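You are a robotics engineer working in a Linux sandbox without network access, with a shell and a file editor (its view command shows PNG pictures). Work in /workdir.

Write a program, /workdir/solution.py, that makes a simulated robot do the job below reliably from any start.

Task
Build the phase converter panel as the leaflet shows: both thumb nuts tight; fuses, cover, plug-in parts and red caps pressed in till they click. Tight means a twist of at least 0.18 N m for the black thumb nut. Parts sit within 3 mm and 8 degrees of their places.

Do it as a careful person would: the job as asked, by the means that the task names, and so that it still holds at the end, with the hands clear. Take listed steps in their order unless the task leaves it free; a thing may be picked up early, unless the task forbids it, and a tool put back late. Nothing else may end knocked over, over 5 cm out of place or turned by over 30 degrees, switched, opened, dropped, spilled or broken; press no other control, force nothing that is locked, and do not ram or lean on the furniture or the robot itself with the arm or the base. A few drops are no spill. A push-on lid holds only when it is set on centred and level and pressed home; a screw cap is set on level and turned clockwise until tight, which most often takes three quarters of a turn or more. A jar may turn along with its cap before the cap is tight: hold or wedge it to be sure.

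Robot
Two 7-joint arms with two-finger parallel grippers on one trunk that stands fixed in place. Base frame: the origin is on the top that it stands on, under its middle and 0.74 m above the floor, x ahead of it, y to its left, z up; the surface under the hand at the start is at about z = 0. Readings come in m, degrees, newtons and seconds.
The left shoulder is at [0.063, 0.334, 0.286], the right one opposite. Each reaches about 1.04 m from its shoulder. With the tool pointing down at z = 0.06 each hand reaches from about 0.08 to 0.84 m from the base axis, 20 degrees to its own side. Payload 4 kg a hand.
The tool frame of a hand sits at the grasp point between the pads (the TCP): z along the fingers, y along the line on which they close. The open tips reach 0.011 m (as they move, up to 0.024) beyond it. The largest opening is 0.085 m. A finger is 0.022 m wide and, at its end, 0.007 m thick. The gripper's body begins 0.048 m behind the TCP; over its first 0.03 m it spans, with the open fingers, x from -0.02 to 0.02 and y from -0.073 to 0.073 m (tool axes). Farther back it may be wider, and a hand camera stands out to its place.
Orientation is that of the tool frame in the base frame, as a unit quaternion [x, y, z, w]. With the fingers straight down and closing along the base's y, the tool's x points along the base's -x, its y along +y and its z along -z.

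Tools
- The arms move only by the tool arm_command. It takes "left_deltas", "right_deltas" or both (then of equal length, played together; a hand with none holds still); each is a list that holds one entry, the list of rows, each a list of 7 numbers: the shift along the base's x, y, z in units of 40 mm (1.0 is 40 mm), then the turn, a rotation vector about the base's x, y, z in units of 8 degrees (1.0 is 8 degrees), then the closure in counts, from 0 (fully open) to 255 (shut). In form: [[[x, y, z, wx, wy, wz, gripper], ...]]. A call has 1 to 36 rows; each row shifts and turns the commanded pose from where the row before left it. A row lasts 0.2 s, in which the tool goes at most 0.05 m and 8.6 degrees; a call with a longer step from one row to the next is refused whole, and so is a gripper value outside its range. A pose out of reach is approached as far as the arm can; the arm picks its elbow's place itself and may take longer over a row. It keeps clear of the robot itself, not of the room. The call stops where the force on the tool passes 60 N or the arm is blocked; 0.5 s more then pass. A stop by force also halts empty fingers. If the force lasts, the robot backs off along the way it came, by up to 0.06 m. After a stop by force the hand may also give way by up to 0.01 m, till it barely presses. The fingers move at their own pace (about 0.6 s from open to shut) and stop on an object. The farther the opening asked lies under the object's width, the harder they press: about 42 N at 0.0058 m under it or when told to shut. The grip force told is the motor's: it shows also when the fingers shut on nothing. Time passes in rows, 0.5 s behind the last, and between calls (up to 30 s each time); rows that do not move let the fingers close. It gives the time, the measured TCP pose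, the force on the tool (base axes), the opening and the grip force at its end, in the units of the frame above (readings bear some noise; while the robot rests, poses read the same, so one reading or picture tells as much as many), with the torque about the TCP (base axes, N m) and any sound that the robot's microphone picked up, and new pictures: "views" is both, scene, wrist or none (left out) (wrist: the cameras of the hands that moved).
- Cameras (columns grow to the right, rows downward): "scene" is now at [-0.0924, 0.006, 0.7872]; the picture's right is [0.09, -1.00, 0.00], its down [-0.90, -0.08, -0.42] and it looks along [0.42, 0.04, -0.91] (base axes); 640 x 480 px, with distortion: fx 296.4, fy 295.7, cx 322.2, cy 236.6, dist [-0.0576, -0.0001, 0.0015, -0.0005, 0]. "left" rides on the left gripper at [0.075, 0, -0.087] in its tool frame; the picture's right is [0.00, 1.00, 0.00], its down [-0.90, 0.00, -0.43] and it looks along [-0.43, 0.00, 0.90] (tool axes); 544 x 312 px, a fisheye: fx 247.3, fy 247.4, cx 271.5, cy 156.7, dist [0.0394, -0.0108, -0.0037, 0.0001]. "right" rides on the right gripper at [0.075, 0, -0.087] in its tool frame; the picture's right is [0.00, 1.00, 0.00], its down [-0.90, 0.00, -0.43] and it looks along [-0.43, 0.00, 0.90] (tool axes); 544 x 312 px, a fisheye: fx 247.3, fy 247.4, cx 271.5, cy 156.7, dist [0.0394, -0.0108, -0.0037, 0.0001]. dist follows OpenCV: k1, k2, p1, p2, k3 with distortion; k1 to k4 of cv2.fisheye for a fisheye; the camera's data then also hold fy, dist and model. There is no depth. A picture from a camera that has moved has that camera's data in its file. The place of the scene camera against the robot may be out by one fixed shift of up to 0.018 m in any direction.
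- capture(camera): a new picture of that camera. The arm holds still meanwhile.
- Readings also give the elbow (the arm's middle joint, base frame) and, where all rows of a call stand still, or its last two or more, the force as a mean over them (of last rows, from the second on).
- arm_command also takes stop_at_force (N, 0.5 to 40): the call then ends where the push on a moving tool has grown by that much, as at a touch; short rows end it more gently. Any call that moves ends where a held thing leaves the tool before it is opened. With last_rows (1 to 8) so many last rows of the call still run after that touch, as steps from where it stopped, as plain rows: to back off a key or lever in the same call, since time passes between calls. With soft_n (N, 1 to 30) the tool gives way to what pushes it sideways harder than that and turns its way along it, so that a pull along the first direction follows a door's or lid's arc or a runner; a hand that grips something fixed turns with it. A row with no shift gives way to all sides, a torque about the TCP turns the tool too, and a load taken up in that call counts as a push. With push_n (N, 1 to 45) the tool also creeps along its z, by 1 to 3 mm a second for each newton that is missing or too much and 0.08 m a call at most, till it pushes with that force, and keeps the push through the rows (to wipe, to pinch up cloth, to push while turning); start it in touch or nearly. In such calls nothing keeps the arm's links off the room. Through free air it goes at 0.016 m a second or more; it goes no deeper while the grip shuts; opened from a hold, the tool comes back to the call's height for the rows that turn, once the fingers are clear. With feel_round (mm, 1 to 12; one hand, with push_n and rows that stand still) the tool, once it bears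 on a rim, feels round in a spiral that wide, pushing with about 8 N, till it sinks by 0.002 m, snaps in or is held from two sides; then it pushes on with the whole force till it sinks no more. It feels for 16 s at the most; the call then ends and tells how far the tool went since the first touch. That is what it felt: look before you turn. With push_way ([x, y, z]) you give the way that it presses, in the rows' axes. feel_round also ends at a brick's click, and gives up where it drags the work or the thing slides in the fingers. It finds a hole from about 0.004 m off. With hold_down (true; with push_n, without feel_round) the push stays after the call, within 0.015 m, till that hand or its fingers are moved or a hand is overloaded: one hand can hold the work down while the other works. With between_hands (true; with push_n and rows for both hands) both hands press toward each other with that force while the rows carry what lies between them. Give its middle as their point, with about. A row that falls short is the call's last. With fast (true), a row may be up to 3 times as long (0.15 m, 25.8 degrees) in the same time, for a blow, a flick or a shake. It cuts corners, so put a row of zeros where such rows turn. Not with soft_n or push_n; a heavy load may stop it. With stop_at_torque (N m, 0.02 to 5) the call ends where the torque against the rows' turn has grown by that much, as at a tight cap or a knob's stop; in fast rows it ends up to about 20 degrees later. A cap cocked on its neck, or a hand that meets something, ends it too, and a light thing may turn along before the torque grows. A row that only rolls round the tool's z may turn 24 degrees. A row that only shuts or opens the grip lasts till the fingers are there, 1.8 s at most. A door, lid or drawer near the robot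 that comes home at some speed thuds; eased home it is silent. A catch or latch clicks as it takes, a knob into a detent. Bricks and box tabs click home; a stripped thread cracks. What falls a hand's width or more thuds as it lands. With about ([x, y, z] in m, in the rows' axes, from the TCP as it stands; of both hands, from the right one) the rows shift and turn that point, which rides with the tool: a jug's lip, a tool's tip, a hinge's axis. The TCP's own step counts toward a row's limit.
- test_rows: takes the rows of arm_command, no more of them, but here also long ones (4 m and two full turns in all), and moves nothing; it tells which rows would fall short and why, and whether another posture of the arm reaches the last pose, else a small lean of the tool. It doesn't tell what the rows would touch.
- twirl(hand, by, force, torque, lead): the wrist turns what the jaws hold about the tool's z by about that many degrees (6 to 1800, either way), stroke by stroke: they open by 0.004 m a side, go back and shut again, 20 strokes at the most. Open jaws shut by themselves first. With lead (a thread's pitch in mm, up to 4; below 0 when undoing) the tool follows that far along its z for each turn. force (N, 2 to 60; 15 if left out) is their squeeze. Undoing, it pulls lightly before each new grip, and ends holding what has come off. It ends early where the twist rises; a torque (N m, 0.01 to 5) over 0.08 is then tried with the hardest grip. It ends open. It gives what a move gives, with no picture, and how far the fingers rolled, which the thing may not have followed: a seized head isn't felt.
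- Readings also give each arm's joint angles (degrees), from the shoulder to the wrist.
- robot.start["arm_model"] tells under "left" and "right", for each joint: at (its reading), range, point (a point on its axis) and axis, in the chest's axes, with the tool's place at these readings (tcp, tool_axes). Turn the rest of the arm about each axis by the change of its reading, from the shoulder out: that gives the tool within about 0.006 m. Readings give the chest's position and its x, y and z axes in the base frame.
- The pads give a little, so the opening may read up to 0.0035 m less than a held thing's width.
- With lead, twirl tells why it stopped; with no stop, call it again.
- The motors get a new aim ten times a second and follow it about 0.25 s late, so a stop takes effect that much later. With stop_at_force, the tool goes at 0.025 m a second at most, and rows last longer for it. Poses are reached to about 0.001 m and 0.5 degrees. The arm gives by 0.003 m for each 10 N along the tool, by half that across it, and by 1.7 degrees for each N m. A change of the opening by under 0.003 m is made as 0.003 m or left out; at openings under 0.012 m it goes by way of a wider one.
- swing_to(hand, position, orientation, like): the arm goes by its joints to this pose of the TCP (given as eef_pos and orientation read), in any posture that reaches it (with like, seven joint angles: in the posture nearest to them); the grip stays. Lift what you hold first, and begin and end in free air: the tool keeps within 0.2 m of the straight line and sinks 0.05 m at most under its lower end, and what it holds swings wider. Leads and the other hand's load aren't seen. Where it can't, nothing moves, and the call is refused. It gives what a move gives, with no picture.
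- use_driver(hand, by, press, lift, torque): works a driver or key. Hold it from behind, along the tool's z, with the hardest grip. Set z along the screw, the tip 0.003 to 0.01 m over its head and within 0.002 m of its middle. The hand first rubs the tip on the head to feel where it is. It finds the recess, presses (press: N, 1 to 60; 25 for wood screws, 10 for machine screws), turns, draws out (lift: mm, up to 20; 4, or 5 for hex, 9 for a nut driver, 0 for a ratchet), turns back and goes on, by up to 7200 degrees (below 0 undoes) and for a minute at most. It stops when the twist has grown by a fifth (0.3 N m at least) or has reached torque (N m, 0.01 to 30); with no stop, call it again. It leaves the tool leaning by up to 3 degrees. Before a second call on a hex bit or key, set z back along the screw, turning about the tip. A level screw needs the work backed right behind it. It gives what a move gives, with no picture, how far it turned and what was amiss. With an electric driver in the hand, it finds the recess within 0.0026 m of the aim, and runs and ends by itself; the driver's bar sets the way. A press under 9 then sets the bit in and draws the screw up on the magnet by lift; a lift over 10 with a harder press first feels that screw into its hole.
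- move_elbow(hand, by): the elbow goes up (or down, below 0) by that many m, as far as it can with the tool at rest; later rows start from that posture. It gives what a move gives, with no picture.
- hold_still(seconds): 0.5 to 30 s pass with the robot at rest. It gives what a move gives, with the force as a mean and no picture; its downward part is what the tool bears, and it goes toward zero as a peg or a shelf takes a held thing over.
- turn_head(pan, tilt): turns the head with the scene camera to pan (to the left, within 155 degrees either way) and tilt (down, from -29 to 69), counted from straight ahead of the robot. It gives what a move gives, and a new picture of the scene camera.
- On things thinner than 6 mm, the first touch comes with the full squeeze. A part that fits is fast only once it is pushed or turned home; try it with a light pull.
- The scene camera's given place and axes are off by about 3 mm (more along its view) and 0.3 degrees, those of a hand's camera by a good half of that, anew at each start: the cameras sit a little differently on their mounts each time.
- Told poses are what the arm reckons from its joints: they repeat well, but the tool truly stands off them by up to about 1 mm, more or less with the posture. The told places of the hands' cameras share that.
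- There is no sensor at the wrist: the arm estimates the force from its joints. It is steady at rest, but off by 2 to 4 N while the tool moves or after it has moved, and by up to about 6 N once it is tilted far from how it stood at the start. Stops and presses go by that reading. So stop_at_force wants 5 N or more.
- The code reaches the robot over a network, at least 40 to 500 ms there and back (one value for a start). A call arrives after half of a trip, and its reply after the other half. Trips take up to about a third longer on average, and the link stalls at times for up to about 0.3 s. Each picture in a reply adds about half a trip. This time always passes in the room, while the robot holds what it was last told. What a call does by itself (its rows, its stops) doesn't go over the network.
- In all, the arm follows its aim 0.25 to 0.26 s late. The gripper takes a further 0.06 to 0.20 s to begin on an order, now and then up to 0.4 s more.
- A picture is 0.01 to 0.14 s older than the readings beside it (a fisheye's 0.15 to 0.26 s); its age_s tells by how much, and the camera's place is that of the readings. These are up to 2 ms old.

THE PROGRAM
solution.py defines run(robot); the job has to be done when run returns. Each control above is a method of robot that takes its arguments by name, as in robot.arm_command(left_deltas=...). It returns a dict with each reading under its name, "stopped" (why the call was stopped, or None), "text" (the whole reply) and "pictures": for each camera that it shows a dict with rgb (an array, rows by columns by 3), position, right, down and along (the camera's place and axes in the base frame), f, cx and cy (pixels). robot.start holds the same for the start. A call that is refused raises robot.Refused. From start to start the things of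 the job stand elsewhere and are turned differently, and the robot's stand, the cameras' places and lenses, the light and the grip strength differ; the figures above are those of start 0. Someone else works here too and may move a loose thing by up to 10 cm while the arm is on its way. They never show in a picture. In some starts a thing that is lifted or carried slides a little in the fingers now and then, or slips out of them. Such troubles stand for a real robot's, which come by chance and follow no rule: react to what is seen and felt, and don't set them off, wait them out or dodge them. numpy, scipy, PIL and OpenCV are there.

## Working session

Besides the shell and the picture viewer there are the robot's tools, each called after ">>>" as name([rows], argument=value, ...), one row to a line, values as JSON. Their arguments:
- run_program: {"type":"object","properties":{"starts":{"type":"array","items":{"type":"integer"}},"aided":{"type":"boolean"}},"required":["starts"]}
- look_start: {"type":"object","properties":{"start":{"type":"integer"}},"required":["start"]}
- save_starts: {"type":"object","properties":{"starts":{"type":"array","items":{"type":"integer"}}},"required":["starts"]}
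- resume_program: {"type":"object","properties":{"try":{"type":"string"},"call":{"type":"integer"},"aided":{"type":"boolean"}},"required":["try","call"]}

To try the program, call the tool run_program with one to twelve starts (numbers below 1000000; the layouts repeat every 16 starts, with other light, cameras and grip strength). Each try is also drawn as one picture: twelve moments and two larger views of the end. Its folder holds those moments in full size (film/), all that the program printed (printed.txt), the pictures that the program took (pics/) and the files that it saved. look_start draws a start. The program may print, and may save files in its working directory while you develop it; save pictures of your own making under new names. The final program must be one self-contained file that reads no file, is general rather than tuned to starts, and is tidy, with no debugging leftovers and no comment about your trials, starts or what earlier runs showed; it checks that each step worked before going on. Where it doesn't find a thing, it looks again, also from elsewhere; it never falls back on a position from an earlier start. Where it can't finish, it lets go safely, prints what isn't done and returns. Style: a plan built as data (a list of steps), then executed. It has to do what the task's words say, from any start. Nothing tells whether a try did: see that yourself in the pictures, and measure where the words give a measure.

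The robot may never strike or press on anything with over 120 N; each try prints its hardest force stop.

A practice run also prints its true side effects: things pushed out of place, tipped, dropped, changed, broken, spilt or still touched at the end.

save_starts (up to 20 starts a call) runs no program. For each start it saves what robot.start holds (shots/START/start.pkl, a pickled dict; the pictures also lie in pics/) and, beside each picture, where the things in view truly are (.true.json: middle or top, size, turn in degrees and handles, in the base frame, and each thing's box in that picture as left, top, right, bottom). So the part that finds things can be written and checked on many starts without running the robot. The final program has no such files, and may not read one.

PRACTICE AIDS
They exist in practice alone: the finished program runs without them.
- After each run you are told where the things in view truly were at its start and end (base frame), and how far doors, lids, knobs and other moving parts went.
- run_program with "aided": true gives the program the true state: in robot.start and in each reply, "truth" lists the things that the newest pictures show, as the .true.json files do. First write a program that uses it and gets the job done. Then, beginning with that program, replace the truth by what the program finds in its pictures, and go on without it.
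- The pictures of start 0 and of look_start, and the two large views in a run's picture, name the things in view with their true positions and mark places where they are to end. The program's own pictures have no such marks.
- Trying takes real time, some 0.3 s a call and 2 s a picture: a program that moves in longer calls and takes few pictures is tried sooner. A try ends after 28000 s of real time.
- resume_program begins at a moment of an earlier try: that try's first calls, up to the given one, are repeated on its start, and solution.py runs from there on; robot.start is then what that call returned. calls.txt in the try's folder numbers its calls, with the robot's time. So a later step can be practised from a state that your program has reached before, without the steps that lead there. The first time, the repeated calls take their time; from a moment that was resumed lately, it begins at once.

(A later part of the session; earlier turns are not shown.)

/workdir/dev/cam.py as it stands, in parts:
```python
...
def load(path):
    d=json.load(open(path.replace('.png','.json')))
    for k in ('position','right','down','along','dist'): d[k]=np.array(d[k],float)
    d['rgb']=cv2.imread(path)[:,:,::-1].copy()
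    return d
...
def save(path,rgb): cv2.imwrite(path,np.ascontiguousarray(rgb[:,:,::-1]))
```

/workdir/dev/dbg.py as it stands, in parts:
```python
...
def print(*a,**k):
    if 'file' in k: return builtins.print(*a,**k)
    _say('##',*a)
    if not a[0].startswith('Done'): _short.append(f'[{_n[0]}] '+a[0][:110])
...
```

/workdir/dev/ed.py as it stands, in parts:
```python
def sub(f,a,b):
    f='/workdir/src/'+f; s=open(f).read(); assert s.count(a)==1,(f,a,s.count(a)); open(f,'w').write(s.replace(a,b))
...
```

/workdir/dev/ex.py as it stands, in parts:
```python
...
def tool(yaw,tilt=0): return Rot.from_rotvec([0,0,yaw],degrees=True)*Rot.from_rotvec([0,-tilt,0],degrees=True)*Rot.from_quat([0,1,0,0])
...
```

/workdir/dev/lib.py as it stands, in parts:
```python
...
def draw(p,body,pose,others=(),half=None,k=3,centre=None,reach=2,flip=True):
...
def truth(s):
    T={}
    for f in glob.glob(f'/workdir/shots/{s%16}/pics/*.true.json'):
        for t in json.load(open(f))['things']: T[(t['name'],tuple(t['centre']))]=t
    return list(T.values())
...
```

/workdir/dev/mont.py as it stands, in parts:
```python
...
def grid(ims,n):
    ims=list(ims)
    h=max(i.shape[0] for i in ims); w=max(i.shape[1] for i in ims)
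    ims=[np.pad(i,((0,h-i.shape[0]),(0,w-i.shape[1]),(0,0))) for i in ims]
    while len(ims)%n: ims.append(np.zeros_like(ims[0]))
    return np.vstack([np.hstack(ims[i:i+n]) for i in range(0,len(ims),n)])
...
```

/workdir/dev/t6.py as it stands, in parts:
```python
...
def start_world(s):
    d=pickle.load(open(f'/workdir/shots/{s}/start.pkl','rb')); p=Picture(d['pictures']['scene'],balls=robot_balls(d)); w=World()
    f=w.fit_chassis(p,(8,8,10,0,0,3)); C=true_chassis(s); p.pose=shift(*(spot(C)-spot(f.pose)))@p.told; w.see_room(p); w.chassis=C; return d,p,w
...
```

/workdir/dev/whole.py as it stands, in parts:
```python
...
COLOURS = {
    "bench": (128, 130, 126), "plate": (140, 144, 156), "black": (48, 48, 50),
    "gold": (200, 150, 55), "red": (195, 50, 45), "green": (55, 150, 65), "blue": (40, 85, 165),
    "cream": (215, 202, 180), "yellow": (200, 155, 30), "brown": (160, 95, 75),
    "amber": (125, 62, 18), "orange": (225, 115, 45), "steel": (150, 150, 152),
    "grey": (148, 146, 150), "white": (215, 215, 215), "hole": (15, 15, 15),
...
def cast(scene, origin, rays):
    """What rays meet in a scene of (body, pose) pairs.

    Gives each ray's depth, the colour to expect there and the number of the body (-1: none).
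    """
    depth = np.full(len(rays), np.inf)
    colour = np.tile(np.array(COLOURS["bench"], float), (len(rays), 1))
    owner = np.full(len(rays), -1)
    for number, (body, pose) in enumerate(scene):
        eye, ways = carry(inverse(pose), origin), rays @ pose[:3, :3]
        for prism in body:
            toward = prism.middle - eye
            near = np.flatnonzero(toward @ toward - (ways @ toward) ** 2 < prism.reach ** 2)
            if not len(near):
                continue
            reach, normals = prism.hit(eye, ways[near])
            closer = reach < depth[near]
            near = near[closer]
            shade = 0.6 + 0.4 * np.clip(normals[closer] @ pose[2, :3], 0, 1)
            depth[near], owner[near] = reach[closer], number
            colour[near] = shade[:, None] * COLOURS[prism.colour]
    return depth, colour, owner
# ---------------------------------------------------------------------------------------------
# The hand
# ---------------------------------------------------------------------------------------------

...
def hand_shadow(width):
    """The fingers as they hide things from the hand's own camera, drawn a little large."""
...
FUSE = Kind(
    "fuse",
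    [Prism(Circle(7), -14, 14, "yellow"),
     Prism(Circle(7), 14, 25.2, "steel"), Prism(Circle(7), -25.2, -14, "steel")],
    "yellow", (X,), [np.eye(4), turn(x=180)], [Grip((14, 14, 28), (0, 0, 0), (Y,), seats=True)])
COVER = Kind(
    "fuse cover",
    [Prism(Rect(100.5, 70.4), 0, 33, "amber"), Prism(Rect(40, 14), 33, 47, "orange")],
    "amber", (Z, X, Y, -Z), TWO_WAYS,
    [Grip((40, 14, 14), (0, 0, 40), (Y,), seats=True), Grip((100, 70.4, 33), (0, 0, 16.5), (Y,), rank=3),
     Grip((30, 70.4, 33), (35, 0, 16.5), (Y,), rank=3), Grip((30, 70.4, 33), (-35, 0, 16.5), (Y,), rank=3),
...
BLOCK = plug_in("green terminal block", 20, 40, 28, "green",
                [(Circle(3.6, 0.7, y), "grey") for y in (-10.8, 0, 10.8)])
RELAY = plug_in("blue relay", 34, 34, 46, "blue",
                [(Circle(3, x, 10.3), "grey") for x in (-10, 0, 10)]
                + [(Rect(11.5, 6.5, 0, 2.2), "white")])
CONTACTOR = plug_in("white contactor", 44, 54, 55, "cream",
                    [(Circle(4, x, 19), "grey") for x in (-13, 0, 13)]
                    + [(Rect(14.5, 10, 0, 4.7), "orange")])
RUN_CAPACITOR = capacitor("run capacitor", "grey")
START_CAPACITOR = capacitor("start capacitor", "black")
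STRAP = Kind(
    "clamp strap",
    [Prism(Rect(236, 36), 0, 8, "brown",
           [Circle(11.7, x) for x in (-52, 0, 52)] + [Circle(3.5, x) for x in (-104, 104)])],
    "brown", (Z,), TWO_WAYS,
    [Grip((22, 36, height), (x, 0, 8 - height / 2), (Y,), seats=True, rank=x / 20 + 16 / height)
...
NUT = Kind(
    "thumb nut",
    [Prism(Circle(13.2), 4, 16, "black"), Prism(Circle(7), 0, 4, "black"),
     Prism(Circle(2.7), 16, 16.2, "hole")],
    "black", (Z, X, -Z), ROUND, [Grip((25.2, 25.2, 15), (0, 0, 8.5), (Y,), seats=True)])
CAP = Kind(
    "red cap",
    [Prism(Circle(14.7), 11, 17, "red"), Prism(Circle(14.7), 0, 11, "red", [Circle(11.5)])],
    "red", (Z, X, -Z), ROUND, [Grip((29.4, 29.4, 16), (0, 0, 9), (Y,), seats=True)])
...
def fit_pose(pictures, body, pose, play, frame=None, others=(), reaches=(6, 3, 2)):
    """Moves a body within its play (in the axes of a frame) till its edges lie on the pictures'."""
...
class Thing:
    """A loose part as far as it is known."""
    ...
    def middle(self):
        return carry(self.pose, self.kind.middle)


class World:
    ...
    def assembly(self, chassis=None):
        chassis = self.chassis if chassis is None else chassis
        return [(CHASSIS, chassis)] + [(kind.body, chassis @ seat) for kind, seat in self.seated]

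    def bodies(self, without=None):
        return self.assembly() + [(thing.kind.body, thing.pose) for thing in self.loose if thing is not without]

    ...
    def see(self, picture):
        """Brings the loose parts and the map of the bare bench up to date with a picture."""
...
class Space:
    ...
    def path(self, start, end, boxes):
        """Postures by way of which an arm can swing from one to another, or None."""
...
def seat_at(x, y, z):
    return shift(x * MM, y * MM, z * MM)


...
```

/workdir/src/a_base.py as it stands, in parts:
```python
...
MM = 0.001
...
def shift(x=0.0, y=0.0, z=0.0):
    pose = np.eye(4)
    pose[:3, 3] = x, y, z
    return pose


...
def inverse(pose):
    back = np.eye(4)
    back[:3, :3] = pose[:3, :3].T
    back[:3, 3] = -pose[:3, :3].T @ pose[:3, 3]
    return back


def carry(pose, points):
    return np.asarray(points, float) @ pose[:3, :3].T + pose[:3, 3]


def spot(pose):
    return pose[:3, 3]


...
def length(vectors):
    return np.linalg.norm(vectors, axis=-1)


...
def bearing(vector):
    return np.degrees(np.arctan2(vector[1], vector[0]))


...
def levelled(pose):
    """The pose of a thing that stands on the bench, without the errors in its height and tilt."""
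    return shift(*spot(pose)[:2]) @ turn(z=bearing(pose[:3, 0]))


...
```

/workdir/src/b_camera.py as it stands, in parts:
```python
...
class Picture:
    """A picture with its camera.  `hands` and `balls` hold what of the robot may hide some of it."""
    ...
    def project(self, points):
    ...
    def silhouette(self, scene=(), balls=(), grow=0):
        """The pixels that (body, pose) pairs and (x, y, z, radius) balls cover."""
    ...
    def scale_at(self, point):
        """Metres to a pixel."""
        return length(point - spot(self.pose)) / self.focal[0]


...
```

```bash
cd /workdir/dev; ls ../runs/016_start3/pics | wc -l; ls ../runs/016_start3/pics | grep -E "^(29|30|32|33|34)" | tr '\n' ' '; python - <<'E'
import pickle
S=pickle.load(open('../runs/016_start3/snaps.pkl','rb'))
print([(s['n'],s['side'][0]) for s in S[:100]])
print(S[20]['truth'][:3])
E
cat cam.py | head -30; cat mont.py
```

```text
340
290_right.json 290_right.png 300_right.json 300_right.png 321_right.json 321_right.png 323_right.json 323_right.png 332_right.json 332_right.png 342_right.json 342_right.png [(1, 's'), (6, 's'), (9, 'r'), (11, 'r'), (14, 'r'), (19, 'l'), (22, 'l'), (24, 'l'), (26, 'l'), (28, 'l'), (38, 'l'), (49, 'l'), (54, 'r'), (65, 'r'), (67, 'r'), (70, 'r'), (80, 'r'), (89, 'r'), (98, 'r'), (109, 'r'), (112, 'r'), (117, 'r'), (120, 'r'), (122, 'r'), (125, 'r'), (128, 'r'), (130, 'r'), (132, 'r'), (139, 'r'), (143, 'r'), (147, 'r'), (149, 'r'), (152, 'r'), (155, 'r'), (158, 'r'), (160, 'r'), (162, 'r'), (164, 'r'), (166, 'r'), (168, 'r'), (170, 'r'), (172, 'r'), (174, 'r'), (176, 'r'), (178, 'r'), (180, 'r'), (182, 'r'), (184, 'r'), (186, 'r'), (189, 'r'), (191, 'r'), (193, 'r'), (197, 'r'), (200, 'r'), (207, 'r'), (212, 'r'), (214, 'r'), (217, 'r'), (220, 'r'), (222,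 'r'), (225, 'r'), (227, 'r'), (229, 'r'), (231, 'r'), (233, 'r'), (235, 'r'), (237, 'r'), (240, 'r'), (242, 'r'), (251, 'r'), (262, 'r'), (265, 'r'), (267, 'r'), (269, 'r'), (271, 'r'), (273, 'r'), (282, 'r'), (291, 'r'), (300, 'r'), (329, 'r'), (332, 'r'), (340, 'r'), (342, 'r'), (357, 'r'), (360, 'r'), (368, 'r'), (382, 'l'), (387, 'l'), (397, 'l'), (412, 'r'), (420, 'l'), (430, 'l'), (440, 'l'), (449, 'l'), (463, 'l'), (466, 'l'), (469, 'l'), (479, 'l'), (489, 'l'), (498, 'l')]
[{'name': 'panel chassis', 'centre': [0.298, 0.017, 0.056], 'size': [0.3, 0.17, 0.112], 'yaw': -91.0, 'tilt': 0, 'foot_top_z': [0.0, 0.112]}, {'name': 'run capacitor', 'centre': [0.102, 0.187, 0.044], 'size': [0.04, 0.04, 0.087], 'yaw': 75.0, 'tilt': 0, 'foot_top_z': [0.0, 0.087]}, {'name': 'start capacitor', 'centre': [0.488, 0.156, 0.044], 'size': [0.04, 0.04, 0.087], 'yaw': 160.0, 'tilt': 0, 'foot_top_z': [0.0, 0.087]}]
import numpy as np, cv2, json, pickle, glob
def load(path):
    d=json.load(open(path.replace('.png','.json')))
    for k in ('position','right','down','along','dist'): d[k]=np.array(d[k],float)
    d['rgb']=cv2.imread(path)[:,:,::-1].copy()
    return d
def axes(p):
    M=np.array([p['right'],p['down'],p['along']],float)
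    u,_,vt=np.linalg.svd(M); return u@vt
def project(p,X):
    X=np.asarray(X,float); c=(X-p['position'])@axes(p).T
    d=p['dist']
    if p['model']=='fisheye':
        r=np.hypot(c[...,0],c[...,1])+1e-12; t=np.arctan2(r,c[...,2]); t2=t*t
        s=t*(1+t2*(d[0]+t2*(d[1]+t2*(d[2]+t2*d[3]))))/r
        x,y=c[...,0]*s,c[...,1]*s
    else:
        a,b=c[...,0]/c[...,2],c[...,1]/c[...,2]; r2=a*a+b*b
        k=1+r2*(d[0]+r2*(d[1]+r2*d[4]))
        x=a*k+2*d[2]*a*b+d[3]*(r2+2*a*a); y=b*k+d[2]*(r2+2*b*b)+2*d[3]*a*b
    return np.stack([x*p['f']+p['cx'],y*p['fy']+p['cy']],-1)
def rays(p,uv):
    uv=np.asarray(uv,float); x=(uv[...,0]-p['cx'])/p['f']; y=(uv[...,1]-p['cy'])/p['fy']; d=p['dist']
    if p['model']=='fisheye':
        r=np.hypot(x,y)+1e-12; t=r.copy()
        for _ in range(12):
            t2=t*t; t=r/(1+t2*(d[0]+t2*(d[1]+t2*(d[2]+t2*d[3]))))
        c=np.stack([x/r*np.sin(t),y/r*np.sin(t),np.cos(t)],-1)
    else:
        a,b=x.copy(),y.copy()
from cam import *
def crop(p,X,half=55,k=4):
    u,v=project(p,X)
    M=np.array([[k,0,k*(half-u)],[0,k,k*(half-v)]],float)
    return cv2.warpAffine(p['rgb'],M,(2*half*k,2*half*k),flags=cv2.INTER_CUBIC)[::-1,::-1]
def grid(ims,n):
    ims=list(ims)
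    h=max(i.shape[0] for i in ims); w=max(i.shape[1] for i in ims)
    ims=[np.pad(i,((0,h-i.shape[0]),(0,w-i.shape[1]),(0,0))) for i in ims]
    while len(ims)%n: ims.append(np.zeros_like(ims[0]))
    return np.vstack([np.hstack(ims[i:i+n]) for i in range(0,len(ims),n)])
def ruled(p,o,ex,ey,w,h,res,step=0.01,lab=None):
    """plane picture with a grid; labels: coordinates (mm) along ex, ey from lab=(x0,y0,sx,sy)"""
    im=plane(p,o,ex,ey,w,h,res).copy()
    im=(255*(im/255.)**0.7).astype(np.uint8)
    x0,y0,sx,sy=lab or (0,0,1,1)
    ov=im.copy()
    for i in range(int(w/step)+1):
        x=int(round(i*step/res)); cv2.line(ov,(x,0),(x,9999),(0,255,255),1)
        if i%2==0: cv2.putText(im,'%d'%round(1000*(x0+sx*i*step)),(x+1,11),0,0.4,(255,255,0),1); cv2.putText(ov,'%d'%round(1000*(x0+sx*i*step)),(x+1,11),0,0.4,(255,255,0),1)
    for i in range(int(h/step)+1):
        y=int(round(i*step/res)); cv2.line(ov,(0,y),(9999,y),(0,255,255),1)
        if i%2==0:
            for I in (im,ov): cv2.putText(I,'%d'%round(1000*(y0+sy*i*step)),(1,y-2),0,0.4,(255,255,0),1)
    return cv2.addWeighted(im,0.75,ov,0.25,0)
```

```bash
cd /workdir/dev; cat > rl.py <<'E'
"""replay helpers: pictures of a run with their snapshots"""
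from lib import *
KN={k.name:k for k in (FUSE,COVER,BLOCK,RELAY,CONTACTOR,RUN_CAPACITOR,START_CAPACITOR,STRAP,NUT,CAP)}
class Run:
    def __init__(s,n):
        s.dir=sorted(glob.glob(f'/workdir/runs/{int(n):03d}_*'))[0]; s.start=int(s.dir.split('start')[-1])
        s.snaps=pickle.load(open(s.dir+'/snaps.pkl','rb'))
        s.files=sorted([f for f in glob.glob(s.dir+'/pics/*.png') if not os.path.basename(f).startswith('000_')],key=lambda f:int(os.path.basename(f).split('_')[0]))
        assert len(s.files)==len(s.snaps),(len(s.files),len(s.snaps))
    def at(s,n): return min(range(len(s.snaps)),key=lambda i:abs(s.snaps[i]['n']-n))
    def pic(s,i,load=True):
        d=s.snaps[i]; p=Picture(cam.load(s.files[i]),balls=d['balls']); p.pose=d['pose']; p.told=d['told']; p.n=d['n']; p.side=d['side']
        if d['tool'] is not None:
            p.tool=d['tool']; p.hands=[(hand_shadow(d['width']),p.tool)]
            if d['load'] and load: p.hands.append((KN[d['load'][0]].body,p.tool@d['load'][1]))
        return p
    def world(s,i):
        d=s.snaps[i]; w=World(); w.wall,w.leaflet,w.chassis=d['wall'],d['leaflet'],d['chassis']
        w.seated=[(KN[k],P) for k,P in d['seated']]; w.loose=[Thing(KN[k],P,b) for k,P,b in d['loose']]
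        w.ground=cv2.imdecode(d['ground'],0).astype(int); return w
def raw(p,k=1,flip=True):
    im=cv2.resize(p.rgb,None,fx=k,fy=k,interpolation=cv2.INTER_CUBIC).clip(0,255).astype(np.uint8)
    return np.ascontiguousarray(im[::-1,::-1]) if p.fisheye and flip else im
def label(im,t):
    cv2.putText(im,str(t),(4,14),0,0.5,(255,255,0),1,cv2.LINE_AA); return im
E
cat > a1.py <<'E'
from rl import *
R=Run(16); ims=[]
for n in (291,300,329,332,340,357):
    i=R.at(n); p=R.pic(i,False); d=R.snaps[i]; w=R.world(i)
    if d['load']: P=p.tool@d['load'][1]
    elif n==291: P=[t.pose for t in R.world(i+0).loose if t.kind is COVER][0]
    else: P=w.chassis@seat_at(44,-40,30)
    ims.append(label(draw(p,COVER.body,P,w.assembly(),half=130,k=2,centre=carry(P,COVER.middle)),n))
    print(n,[(t['name'],t['centre'],t['yaw'],t['tilt'],t['size']) for t in d['truth'] if 'cover' in t['name']], (carry(P,COVER.middle)*1000).round(1), bearing(P[:3,0]))
save('/workdir/pics/a.png',grid(ims,3))
E
python a1.py
```

```text
291 [] [ 355.  -455.    23.5] -149.99999999999997
300 [] [257.6 -25.  153.2] -91.04101205942749
329 [] [257.8 -25.   53.5] -90.95679834681214
332 [] [257.8 -25.   53.5] -90.95679834681214
340 [] [257.3 -25.3 153.1] -90.89463410969928
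357 [] [258.3 -25.6  53.5] -90.96926857218754
```

View /workdir/pics/a.png

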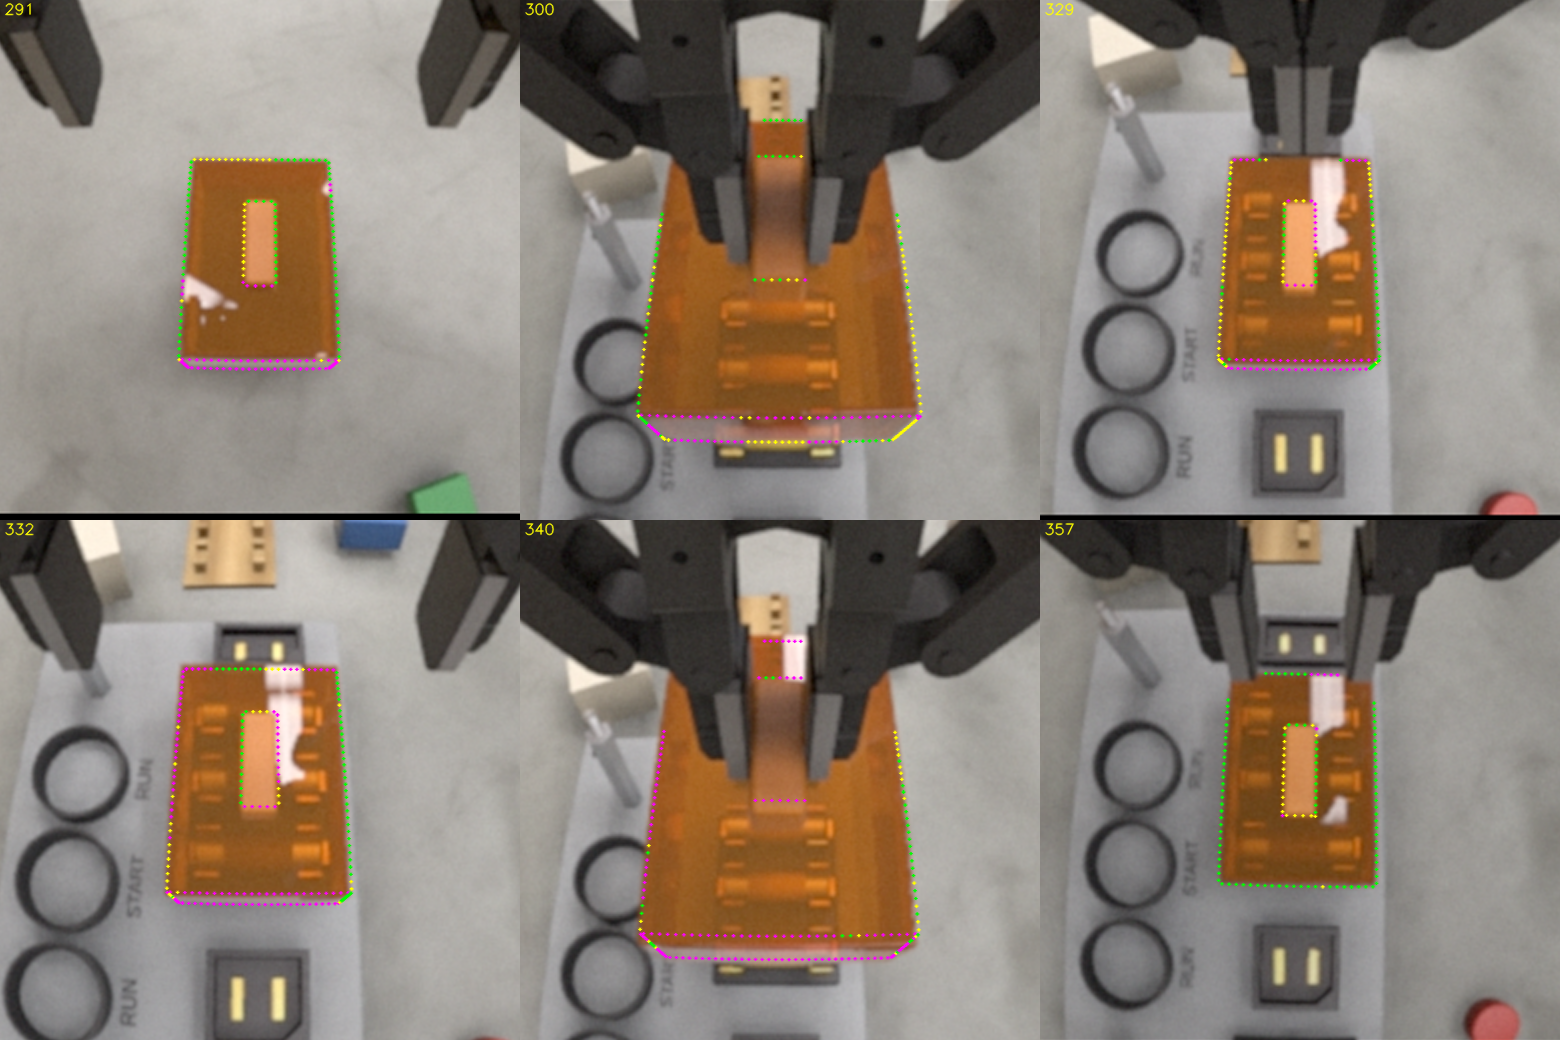

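```bash
cd /workdir/dev; cat > a1.py <<'E'
from rl import *
R=Run(16); ims=[]
def crop(p,c,half=70,k=3):
    u,v=p.project(np.array(c)); M=np.array([[k,0,k*(half-u)],[0,k,k*(half-v)]],float)
    im=cv2.warpAffine(p.rgb,M,(int(2*half*k),)*2,flags=cv2.INTER_CUBIC).clip(0,255).astype(np.uint8)
    return np.ascontiguousarray(im[::-1,::-1]) if p.fisheye else im
for n,c in ((265,(.177,-.416,.02)),(267,(.177,-.416,.02)),(269,(.177,-.416,.02)),(273,(.177,-.416,.02)),(251,(.177,-.416,.02)),(120,(.177,-.416,.02)),(282,(.36,-.44,.13)),(6,(.177,-.416,.02)),(368,(.258,-.026,.05)),(387,(.258,-.026,.05)),(449,(.258,-.026,.05)),(498,(.258,-.026,.05))):
    i=R.at(n); p=R.pic(i,False)
    ims.append(label(crop(p,c,90 if n!=6 else 45,2 if n!=6 else 4),n))
save('/workdir/pics/a.png',grid(ims,4))
E
python a1.py
```

```text
(no output)
```

View /workdir/pics/a.png

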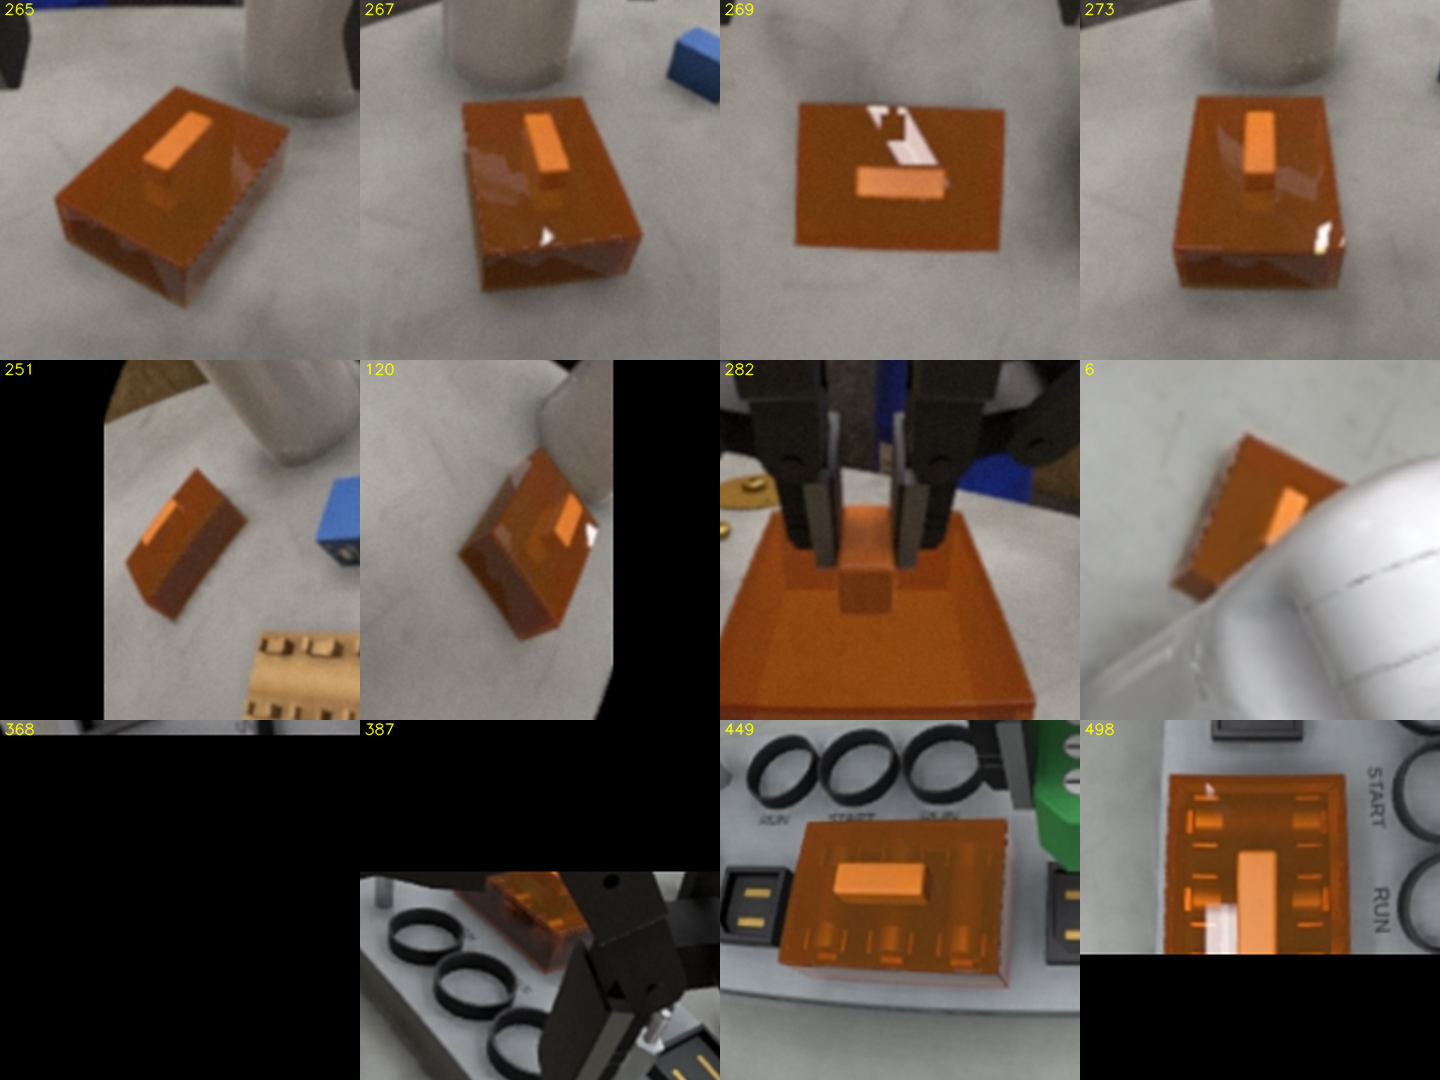

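```bash
cd /workdir/dev; cat ed.py; python - <<'E'
from ed import *
sub('c_solids','''            colour[near] = shade[:, None] * COLOURS[prism.colour]
''','''            colour[near] = shade[:, None] * COLOURS[prism.colour]
            if prism.colour == "amber":  # it mirrors the bench where it is seen at a slant
                gloss = (1 + np.sum(normals[closer] * ways[near], axis=1, keepdims=True)) ** 3
                colour[near] += gloss * (COLOURS["bench"] - colour[near])
''')
E
cat > a2.py <<'E'
from rl import *
import time
R=Run(sys.argv[1]); out=[]
for i,d in enumerate(R.snaps):
    if i<8 or (i>25 and i<68 and i%3) or (i>105 and i%8): continue
    p=R.pic(i); w=R.world(i); w.loose=[]; t0=time.time(); w.see(p); t1=time.time()
    for t in w.loose:
        k=t.kind; others=[(b,P) for b,P in w.bodies(t) if length(spot(P)-t.middle)<.2]
        F=[fit_pose([p],k.body,s,(5,5,.3,0,0,6),shift(*carry(s,k.middle)),others,(6,3,2)) for s in [t.pose,*t.guesses][:7]]
        b=max(F,key=lambda f:f.evidence)
        T=[x for x in d['truth'] if x['name'] in KINDOF and KINDOF[x['name']] is k and length(np.array(x['centre'])-t.middle)<.025]
        true=bool(T) or (k is COVER and min(length(t.middle[:2]-[.177,-.416]),length(t.middle[:2]-[.355,-.455]))<.03)
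        out.append((k.name,true,d['n'],p.scale_at(t.middle)/MM,b.score,b.weight,len(t.guesses),t.middle,length(carry(b.pose,k.middle)-T[0]['centre'])/MM if T else 0,length(t.middle-T[0]['centre'])/MM if T else 0))
pickle.dump(out,open('stat.pkl','wb'))
for k in KN:
    for true in (True,False):
        L=sorted([o for o in out if o[0]==k and o[1]==true],key=lambda o:o[3])
        print(k,true,' '.join(f'{o[3]:.1f}:{o[4]*100:.0f}/{o[5]:.0f}' for o in L[:26]))
E
time python a2.py 16
```

```text
def sub(f,a,b):
    f='/workdir/src/'+f; s=open(f).read(); assert s.count(a)==1,(f,a,s.count(a)); open(f,'w').write(s.replace(a,b))
def between(f,a,b,new):
    f='/workdir/src/'+f; s=open(f).read(); assert s.count(a)==1,(f,a,s.count(a)); i=s.index(a); j=s.index(b,i) if b else len(s); open(f,'w').write(s[:i]+new+s[j:])
fuse True 0.9:94/40 0.9:94/40 0.9:73/40 0.9:91/37 0.9:69/37 0.9:85/38 1.0:81/38 1.0:88/35 1.0:69/35 1.0:61/37 1.1:78/32 1.1:74/34 1.2:84/30 1.3:74/10 1.6:0/0 1.6:0/0 1.7:75/9 1.7:71/11 1.8:80/25 1.8:79/25
fuse False 0.9:23/42 0.9:22/42 0.9:24/33 0.9:24/40 0.9:22/38 1.0:33/8 1.0:24/37 1.0:23/36 1.0:23/36 1.1:0/0 1.1:34/31 1.1:0/0 1.1:23/37 1.1:23/34 1.1:24/35 1.1:26/34 1.1:32/29 1.1:72/14 1.2:32/31 1.2:52/14 1.2:8/18 1.2:30/29 1.2:28/29 1.2:64/11 1.2:29/30 1.3:32/30
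fuse cover True 1.0:62/172 1.0:86/204 1.0:92/176 1.0:76/157 1.0:75/157 1.0:88/197 1.1:90/179 1.4:87/75 1.7:91/99 1.9:63/110
fuse cover False 1.2:7/33 1.4:0/0 1.5:34/138 1.5:34/126 2.0:33/89
green terminal block True 0.9:72/77 0.9:69/85 0.9:73/104 0.9:79/125 0.9:76/86 1.0:87/97 1.0:75/96 1.0:76/68 1.0:77/75 1.0:46/31 1.0:85/95 1.1:89/65 1.4:76/58 1.8:0/0 1.8:0/0 1.9:0/0 1.9:88/6 1.9:0/0
green terminal block False 
blue relay True 0.9:86/136 0.9:47/100 1.0:91/43 1.0:89/102 1.1:95/76 1.1:97/76 1.2:82/83 1.2:76/82 1.3:85/66 1.3:73/33 1.3:85/66 1.4:97/77 1.4:96/77 1.4:83/115 1.4:84/65 1.4:83/72 1.5:82/68 1.5:84/31 1.5:68/110 1.6:95/67 1.6:0/0
blue relay False 1.3:0/0 1.3:0/0 1.6:0/0
white contactor True 0.9:87/122 0.9:85/121 0.9:87/122 0.9:88/122 0.9:86/122 0.9:88/122 0.9:93/122 0.9:88/122 0.9:91/83 1.0:92/88 1.0:93/117 1.0:72/52 1.1:70/46 1.1:70/48 1.2:76/56 1.2:98/65
white contactor False 
run capacitor True 
run capacitor False 0.7:12/125 0.8:17/40 0.8:22/42 0.9:19/32 0.9:30/81 0.9:16/70 1.0:29/68 1.0:5/8 1.0:13/91 1.0:31/18 1.0:12/89 1.1:16/27 1.1:4/20 1.2:41/35 1.2:27/30 1.2:9/78 1.2:14/46 1.6:49/14 1.6:48/33 1.6:0/0 1.6:78/4 1.6:73/7
start capacitor True 0.8:77/138 1.3:86/93
start capacitor False 
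clamp strap True 0.8:26/166 1.4:72/116 1.4:90/85 1.7:58/53 1.7:94/11 1.8:81/162 1.8:80/163 1.9:73/132 1.9:69/133 2.0:68/73 2.0:67/77 2.1:79/74
clamp strap False 1.7:65/18
thumb nut True 0.7:80/54 0.7:79/64 0.7:81/62 0.9:85/55 0.9:85/53 0.9:85/53 0.9:85/53 0.9:86/53 0.9:85/53 0.9:85/53 0.9:86/53 0.9:86/53 0.9:91/54 0.9:85/51 1.0:88/49 1.1:87/47 1.1:87/46 1.1:86/47 1.2:88/41 1.2:74/20 1.2:89/40 1.3:89/40 1.3:81/38 1.4:89/37 1.4:89/37 1.4:73/18
thumb nut False 1.0:43/48 1.1:37/47 1.1:39/45 1.6:69/12 1.7:75/10 2.1:0/0 2.1:0/0
red cap True 0.7:78/46 0.7:88/83 0.7:88/83 0.9:92/82 0.9:84/70 0.9:88/70 0.9:86/75 0.9:84/69 0.9:84/70 0.9:84/70 0.9:86/71 0.9:84/71 0.9:80/79 1.0:88/63 1.1:91/37 1.1:88/54 1.1:91/43 1.1:89/53 1.1:89/53 1.1:89/55 1.1:89/55 1.1:91/23 1.1:92/56 1.2:93/50 1.2:91/53 1.2:93/50
red cap False 1.2:76/21 1.2:66/17 1.2:75/16 1.2:76/13 1.2:77/17 1.4:43/58Traceback (most recent call last):
  File "<stdin>", line 2, in <module>
  File "/workdir/dev/ed.py", line 2, in sub
    f='/workdir/src/'+f; s=open(f).read(); assert s.count(a)==1,(f,a,s.count(a)); open(f,'w').write(s.replace(a,b))
                           ~~~~^^^
FileNotFoundError: [Errno 2] No such file or directory: '/workdir/src/c_solids'

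real	0m23.004s
user	0m22.409s
sys	0m0.518s
```

```bash
cd /workdir/dev; cat > ed.py <<'E'
def _f(f): return '/workdir/src/'+(f if f.endswith('.py') else f+'.py')
def sub(f,a,b):
    f=_f(f); s=open(f).read(); assert s.count(a)==1,(f,a,s.count(a)); open(f,'w').write(s.replace(a,b))
def between(f,a,b,new):
    f=_f(f); s=open(f).read(); assert s.count(a)==1,(f,a,s.count(a)); i=s.index(a); j=s.index(b,i) if b else len(s); open(f,'w').write(s[:i]+new+s[j:])
E
python - <<'E'
from ed import *
sub('c_solids','''            colour[near] = shade[:, None] * COLOURS[prism.colour]
''','''            colour[near] = shade[:, None] * COLOURS[prism.colour]
            if prism.colour == "amber":  # it mirrors the bench where it is seen at a slant
                gloss = (1 + np.sum(normals[closer] * ways[near], axis=1, keepdims=True)) ** 3
                colour[near] += gloss * (COLOURS["bench"] - colour[near])
''')
E
cat > a3.py <<'E'
from t6 import *
out=[]
for s in range(16):
    d,p,w=start_world(s); w.see(p)
    P=np.array([t['centre'] for t in truth(s) if t['name'] in KINDOF]); L=carry(inverse(levelled(w.leaflet)),P)
    far=[(t.kind.name[:5],carry(inverse(levelled(w.leaflet)),t.middle)[:2].round(2).tolist()) for t in w.loose if length(P-t.middle).min()>.03 and t.kind is not COVER]
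    print(s,spot(w.leaflet)[:2].round(2),L.min(0)[:2].round(2),L.max(0)[:2].round(2),far)
    hid=p.silhouette(balls=p.balls,grow=2)
    for t in w.loose:
        k=t.kind; others=[(b,Q) for b,Q in w.bodies(t) if length(spot(Q)-t.middle)<.2]
        F=[fit_pose([p],k.body,q,(5,5,.3,0,0,6),shift(*carry(q,k.middle)),others,(3,2)) for q in [t.pose,*t.guesses][:7]]
        b=max(F,key=lambda f:f.evidence)
        T=[x for x in truth(s) if x['name'] in KINDOF and KINDOF[x['name']] is k and length(np.array(x['centre'])-t.middle)<.025]
        sil=p.silhouette([(k.body,t.pose)])
        out.append((k.name,bool(T) or k is COVER,b.score,b.weight,1-hid[sil].mean(),length(carry(b.pose,k.middle)-T[0]['centre'])/MM if T else 0,length(t.middle-T[0]['centre'])/MM if T else 0))
for k in sorted({o[0] for o in out}):
    for true in (True,False):
        L=sorted([o for o in out if o[0]==k and o[1]==true],key=lambda o:o[2])
        if L: print(k,true,len(L),' '.join(f'{o[2]*100:.0f}/{o[3]:.0f}'+('h' if o[4]<.7 else '') for o in (L[:14] if true else L[-14:])),'| err',np.median([o[5:] for o in L],0).round(1),np.max([o[5:] for o in L],0).round(1))
E
time python a3.py
```

```text
0 [0.54 0.1 ] [-0.49 -0.41] [ 0.5  -0.04] [('fuse', [0.68, -0.25]), ('white', [0.75, -0.03])]
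1 [0.51 0.15] [-0.46 -0.35] [0.4  0.02] [('red c', [-0.66, -0.32]), ('fuse', [0.82, -0.36])]
2 [0.55 0.08] [-0.46 -0.37] [0.47 0.03] [('fuse', [0.65, -0.3]), ('run c', [0.69, -0.11])]
3 [0.56 0.02] [-0.44 -0.46] [0.36 0.  ] [('green', [-0.64, -0.28]), ('fuse', [0.69, -0.27]), ('fuse', [0.79, -0.34])]
4 [ 0.55 -0.1 ] [-0.46 -0.4 ] [ 0.37 -0.  ] [('green', [-0.66, -0.27]), ('green', [-0.71, -0.26]), ('red c', [-0.66, -0.31]), ('thumb', [0.74, -0.28])]
5 [ 0.54 -0.04] [-0.36 -0.43] [ 0.34 -0.02] [('green', [-0.64, -0.26]), ('fuse', [0.85, -0.26]), ('fuse', [0.8, -0.5])]
6 [0.55 0.09] [-0.42 -0.42] [ 0.45 -0.01] [('fuse', [0.66, -0.29]), ('white', [0.75, -0.08])]
7 [ 0.53 -0.11] [-0.53 -0.41] [ 0.36 -0.06] [('green', [-0.7, -0.28]), ('red c', [-0.7, -0.32]), ('fuse', [0.75, -0.45])]
8 [0.56 0.03] [-0.41 -0.5 ] [ 0.52 -0.02] [('fuse', [0.77, -0.5]), ('run c', [0.74, -0.08])]
9 [ 0.55 -0.  ] [-0.47 -0.41] [ 0.38 -0.05] [('fuse', [0.66, -0.31]), ('fuse', [0.75, -0.39])]
10 [0.49 0.05] [-0.41 -0.44] [0.33 0.03] [('fuse', [0.81, -0.32]), ('fuse', [0.7, -0.39])]
11 [ 0.5  -0.05] [-0.47 -0.32] [0.4  0.06] [('fuse', [0.84, -0.26]), ('fuse', [0.83, -0.35])]
12 [ 0.54 -0.11] [-0.32 -0.46] [ 0.39 -0.01] [('green', [-0.66, -0.26]), ('fuse', [0.67, -0.27]), ('fuse', [0.82, -0.27]), ('run c', [0.71, -0.21]), ('thumb', [0.74, -0.28]), ('thumb', [-0.39, -0.6])]
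13 [0.54 0.23] [-0.39 -0.41] [0.47 0.03] [('fuse', [0.71, -0.26]), ('run c', [0.77, -0.04])]
14 [0.61 0.11] [-0.41 -0.44] [0.36 0.04] [('fuse', [0.67, -0.29])]
15 [0.55 0.07] [-0.45 -0.49] [0.46 0.04] [('fuse', [0.65, -0.26]), ('fuse', [0.79, -0.34])]
blue relay True 16 59/34h 68/61 76/51 76/77 76/78 78/58 79/71 82/57 84/65 85/65 92/36 96/37 97/34 97/31 | err [1.9 4. ] [10.1  7.7]
clamp strap True 16 27/134h 40/152h 46/141h 58/131 60/141 61/136 66/137 66/126 66/137 67/159 75/152 77/155 78/159 79/163 | err [1.2 3.2] [15.5 10. ]
fuse True 48 63/21 75/18 76/22 77/18 77/23 78/21h 78/22 78/21 78/21 81/23 81/19 81/21 82/21 82/20h | err [1.2 2.4] [ 4.9 10.1]
fuse False 22 33/19 35/21 36/20h 36/21 36/17h 37/19 40/20h 44/21h 48/20h 52/19 59/19h 63/19h 64/21h 65/18h | err [0. 0.] [0 0]
fuse cover True 13 35/87h 52/85 56/82h 62/73 83/62 90/99h 92/99 93/62 94/61 94/72 95/74 95/71 96/64 | err [0. 0.] [0 0]
green terminal block True 16 43/62h 63/57 66/47 70/38 71/59 73/20 75/74 85/25 85/66 89/27 89/33 90/26 93/22 93/25 | err [2.1 4.5] [16.4 13.3]
green terminal block False 6 42/30h 43/40h 49/34h 51/39h 53/41h 54/45h | err [0. 0.] [0 0]
red cap True 47 74/42 75/41 76/42h 77/41 77/39 77/43 78/40 78/44 78/40 78/40 78/44 78/43 78/44 78/43 | err [1.4 1.9] [ 4.2 10.9]
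red cap False 3 51/31h 55/20h 64/30h | err [0. 0.] [0 0]
run capacitor True 28 46/40 52/44 54/41 56/39 56/41 57/40 58/39 59/40 60/38 60/42 63/41 63/39 68/42 68/42 | err [1.8 1.8] [ 4.2 10. ]
run capacitor False 4 16/18 26/24 33/23 33/27 | err [0. 0.] [0 0]
start capacitor True 11 83/54 85/53 86/56 86/51 90/51 91/49 93/56 93/46 94/51 94/48 94/52 | err [1.4 2.3] [3.3 9. ]
thumb nut True 30 79/24 80/24 81/24 82/24 84/24 84/23 84/25 84/19 85/22 85/19 85/19 85/25 85/21 85/21 | err [4.  1.2] [8.1 6.5]
thumb nut False 3 56/19 65/23h 74/8 | err [0. 0.] [0 0]
white contactor True 16 62/48 67/71 69/56 71/65 72/35 74/44 75/75 79/53 79/64 81/51 83/63 93/31 94/26 95/21 | err [5.4 6.2] [11.1 13.6]
white contactor False 2 39/18 53/28 | err [0. 0.] [0 0]
real	0m43.132s
user	0m42.549s
sys	0m0.398s
```

```bash
cd /workdir/dev; grep -n "green" ../runs/016_start3/log.txt | grep measure | cut -c1-170 | head -5; cat >> rl.py <<'E'
def crop(p,c,half=70,k=3):
    u,v=p.project(np.array(c,float)); M=np.array([[k,0,k*(half-u)],[0,k,k*(half-v)]],float)
    im=cv2.warpAffine(p.rgb,M,(int(2*half*k),)*2,flags=cv2.INTER_CUBIC).clip(0,255).astype(np.uint8)
    return np.ascontiguousarray(im[::-1,::-1]) if p.fisheye else im
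E
cat > a1.py <<'E'
from rl import *
R=Run(16); ims=[]
G=(.423,-.314,.01)
for n,c in ((54,G),(67,G),(235,G),(237,G),(240,G),(360,G),(382,(.448,.084,.01)),(387,(.448,.084,.01)),(412,(.035,-.184,.01)),(420,(.035,-.184,.01)),(440,(.478,-.084,.01)),(466,(.174,-.237,.017)),(469,(.174,-.237,.017)),(515,(.376,-.197,.02)),(517,(.376,-.197,.02)),(519,(.376,-.197,.02)),(538,(.465,-.095,.02)),(251,(.174,-.237,.017))):
    i=R.at(n); p=R.pic(i,False)
    ims.append(label(crop(p,c,40,3.2),n))
save('/workdir/pics/a.png',grid(ims,6))
E
python a1.py
```

```text
332:[240|864]   measure True green ter [423.0, -314.0, 10.0] up[1, 0, 0] z135 moved [-2.9, -2.9, -0.0] best 0.87/77 of 28 doubts 0 [('green termin', [0.0, -0.0, 0.0], 90)
418:[360|1107]   measure True green ter [423.0, -314.0, 10.0] up[1, 0, 0] z135 moved [-0.2, -0.0, 0.1] best 0.85/77 of 30 doubts 0 [('green termin', [0.0, -0.0, -0.0], 90
430:[382|1167]   measure True green ter [448.0, 84.0, 10.0] up[1, 0, 0] z60 moved [-1.7, -1.1, 0.1] best 0.86/95 of 18 doubts 2 [('green termin', [-0.0, 0.0, -0.0], 90)]
432:[387|1185]   measure True green ter [448.0, 83.0, 10.0] up[1, 0, 0] z-120 moved [-0.5, -0.9, 0.1] best 0.87/97 of 16 doubts 0 [('green termin', [0.0, 1.0, -0.0], 90)]
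446:[412|1240]   measure True green ter [35.0, -184.0, 10.0] up[1, 0, 0] z0 moved [0.2, 1.1, -0.1] best 0.89/65 of 19 doubts 0 [('green termin', [1.0, -1.0, 0.0], 90)]
```

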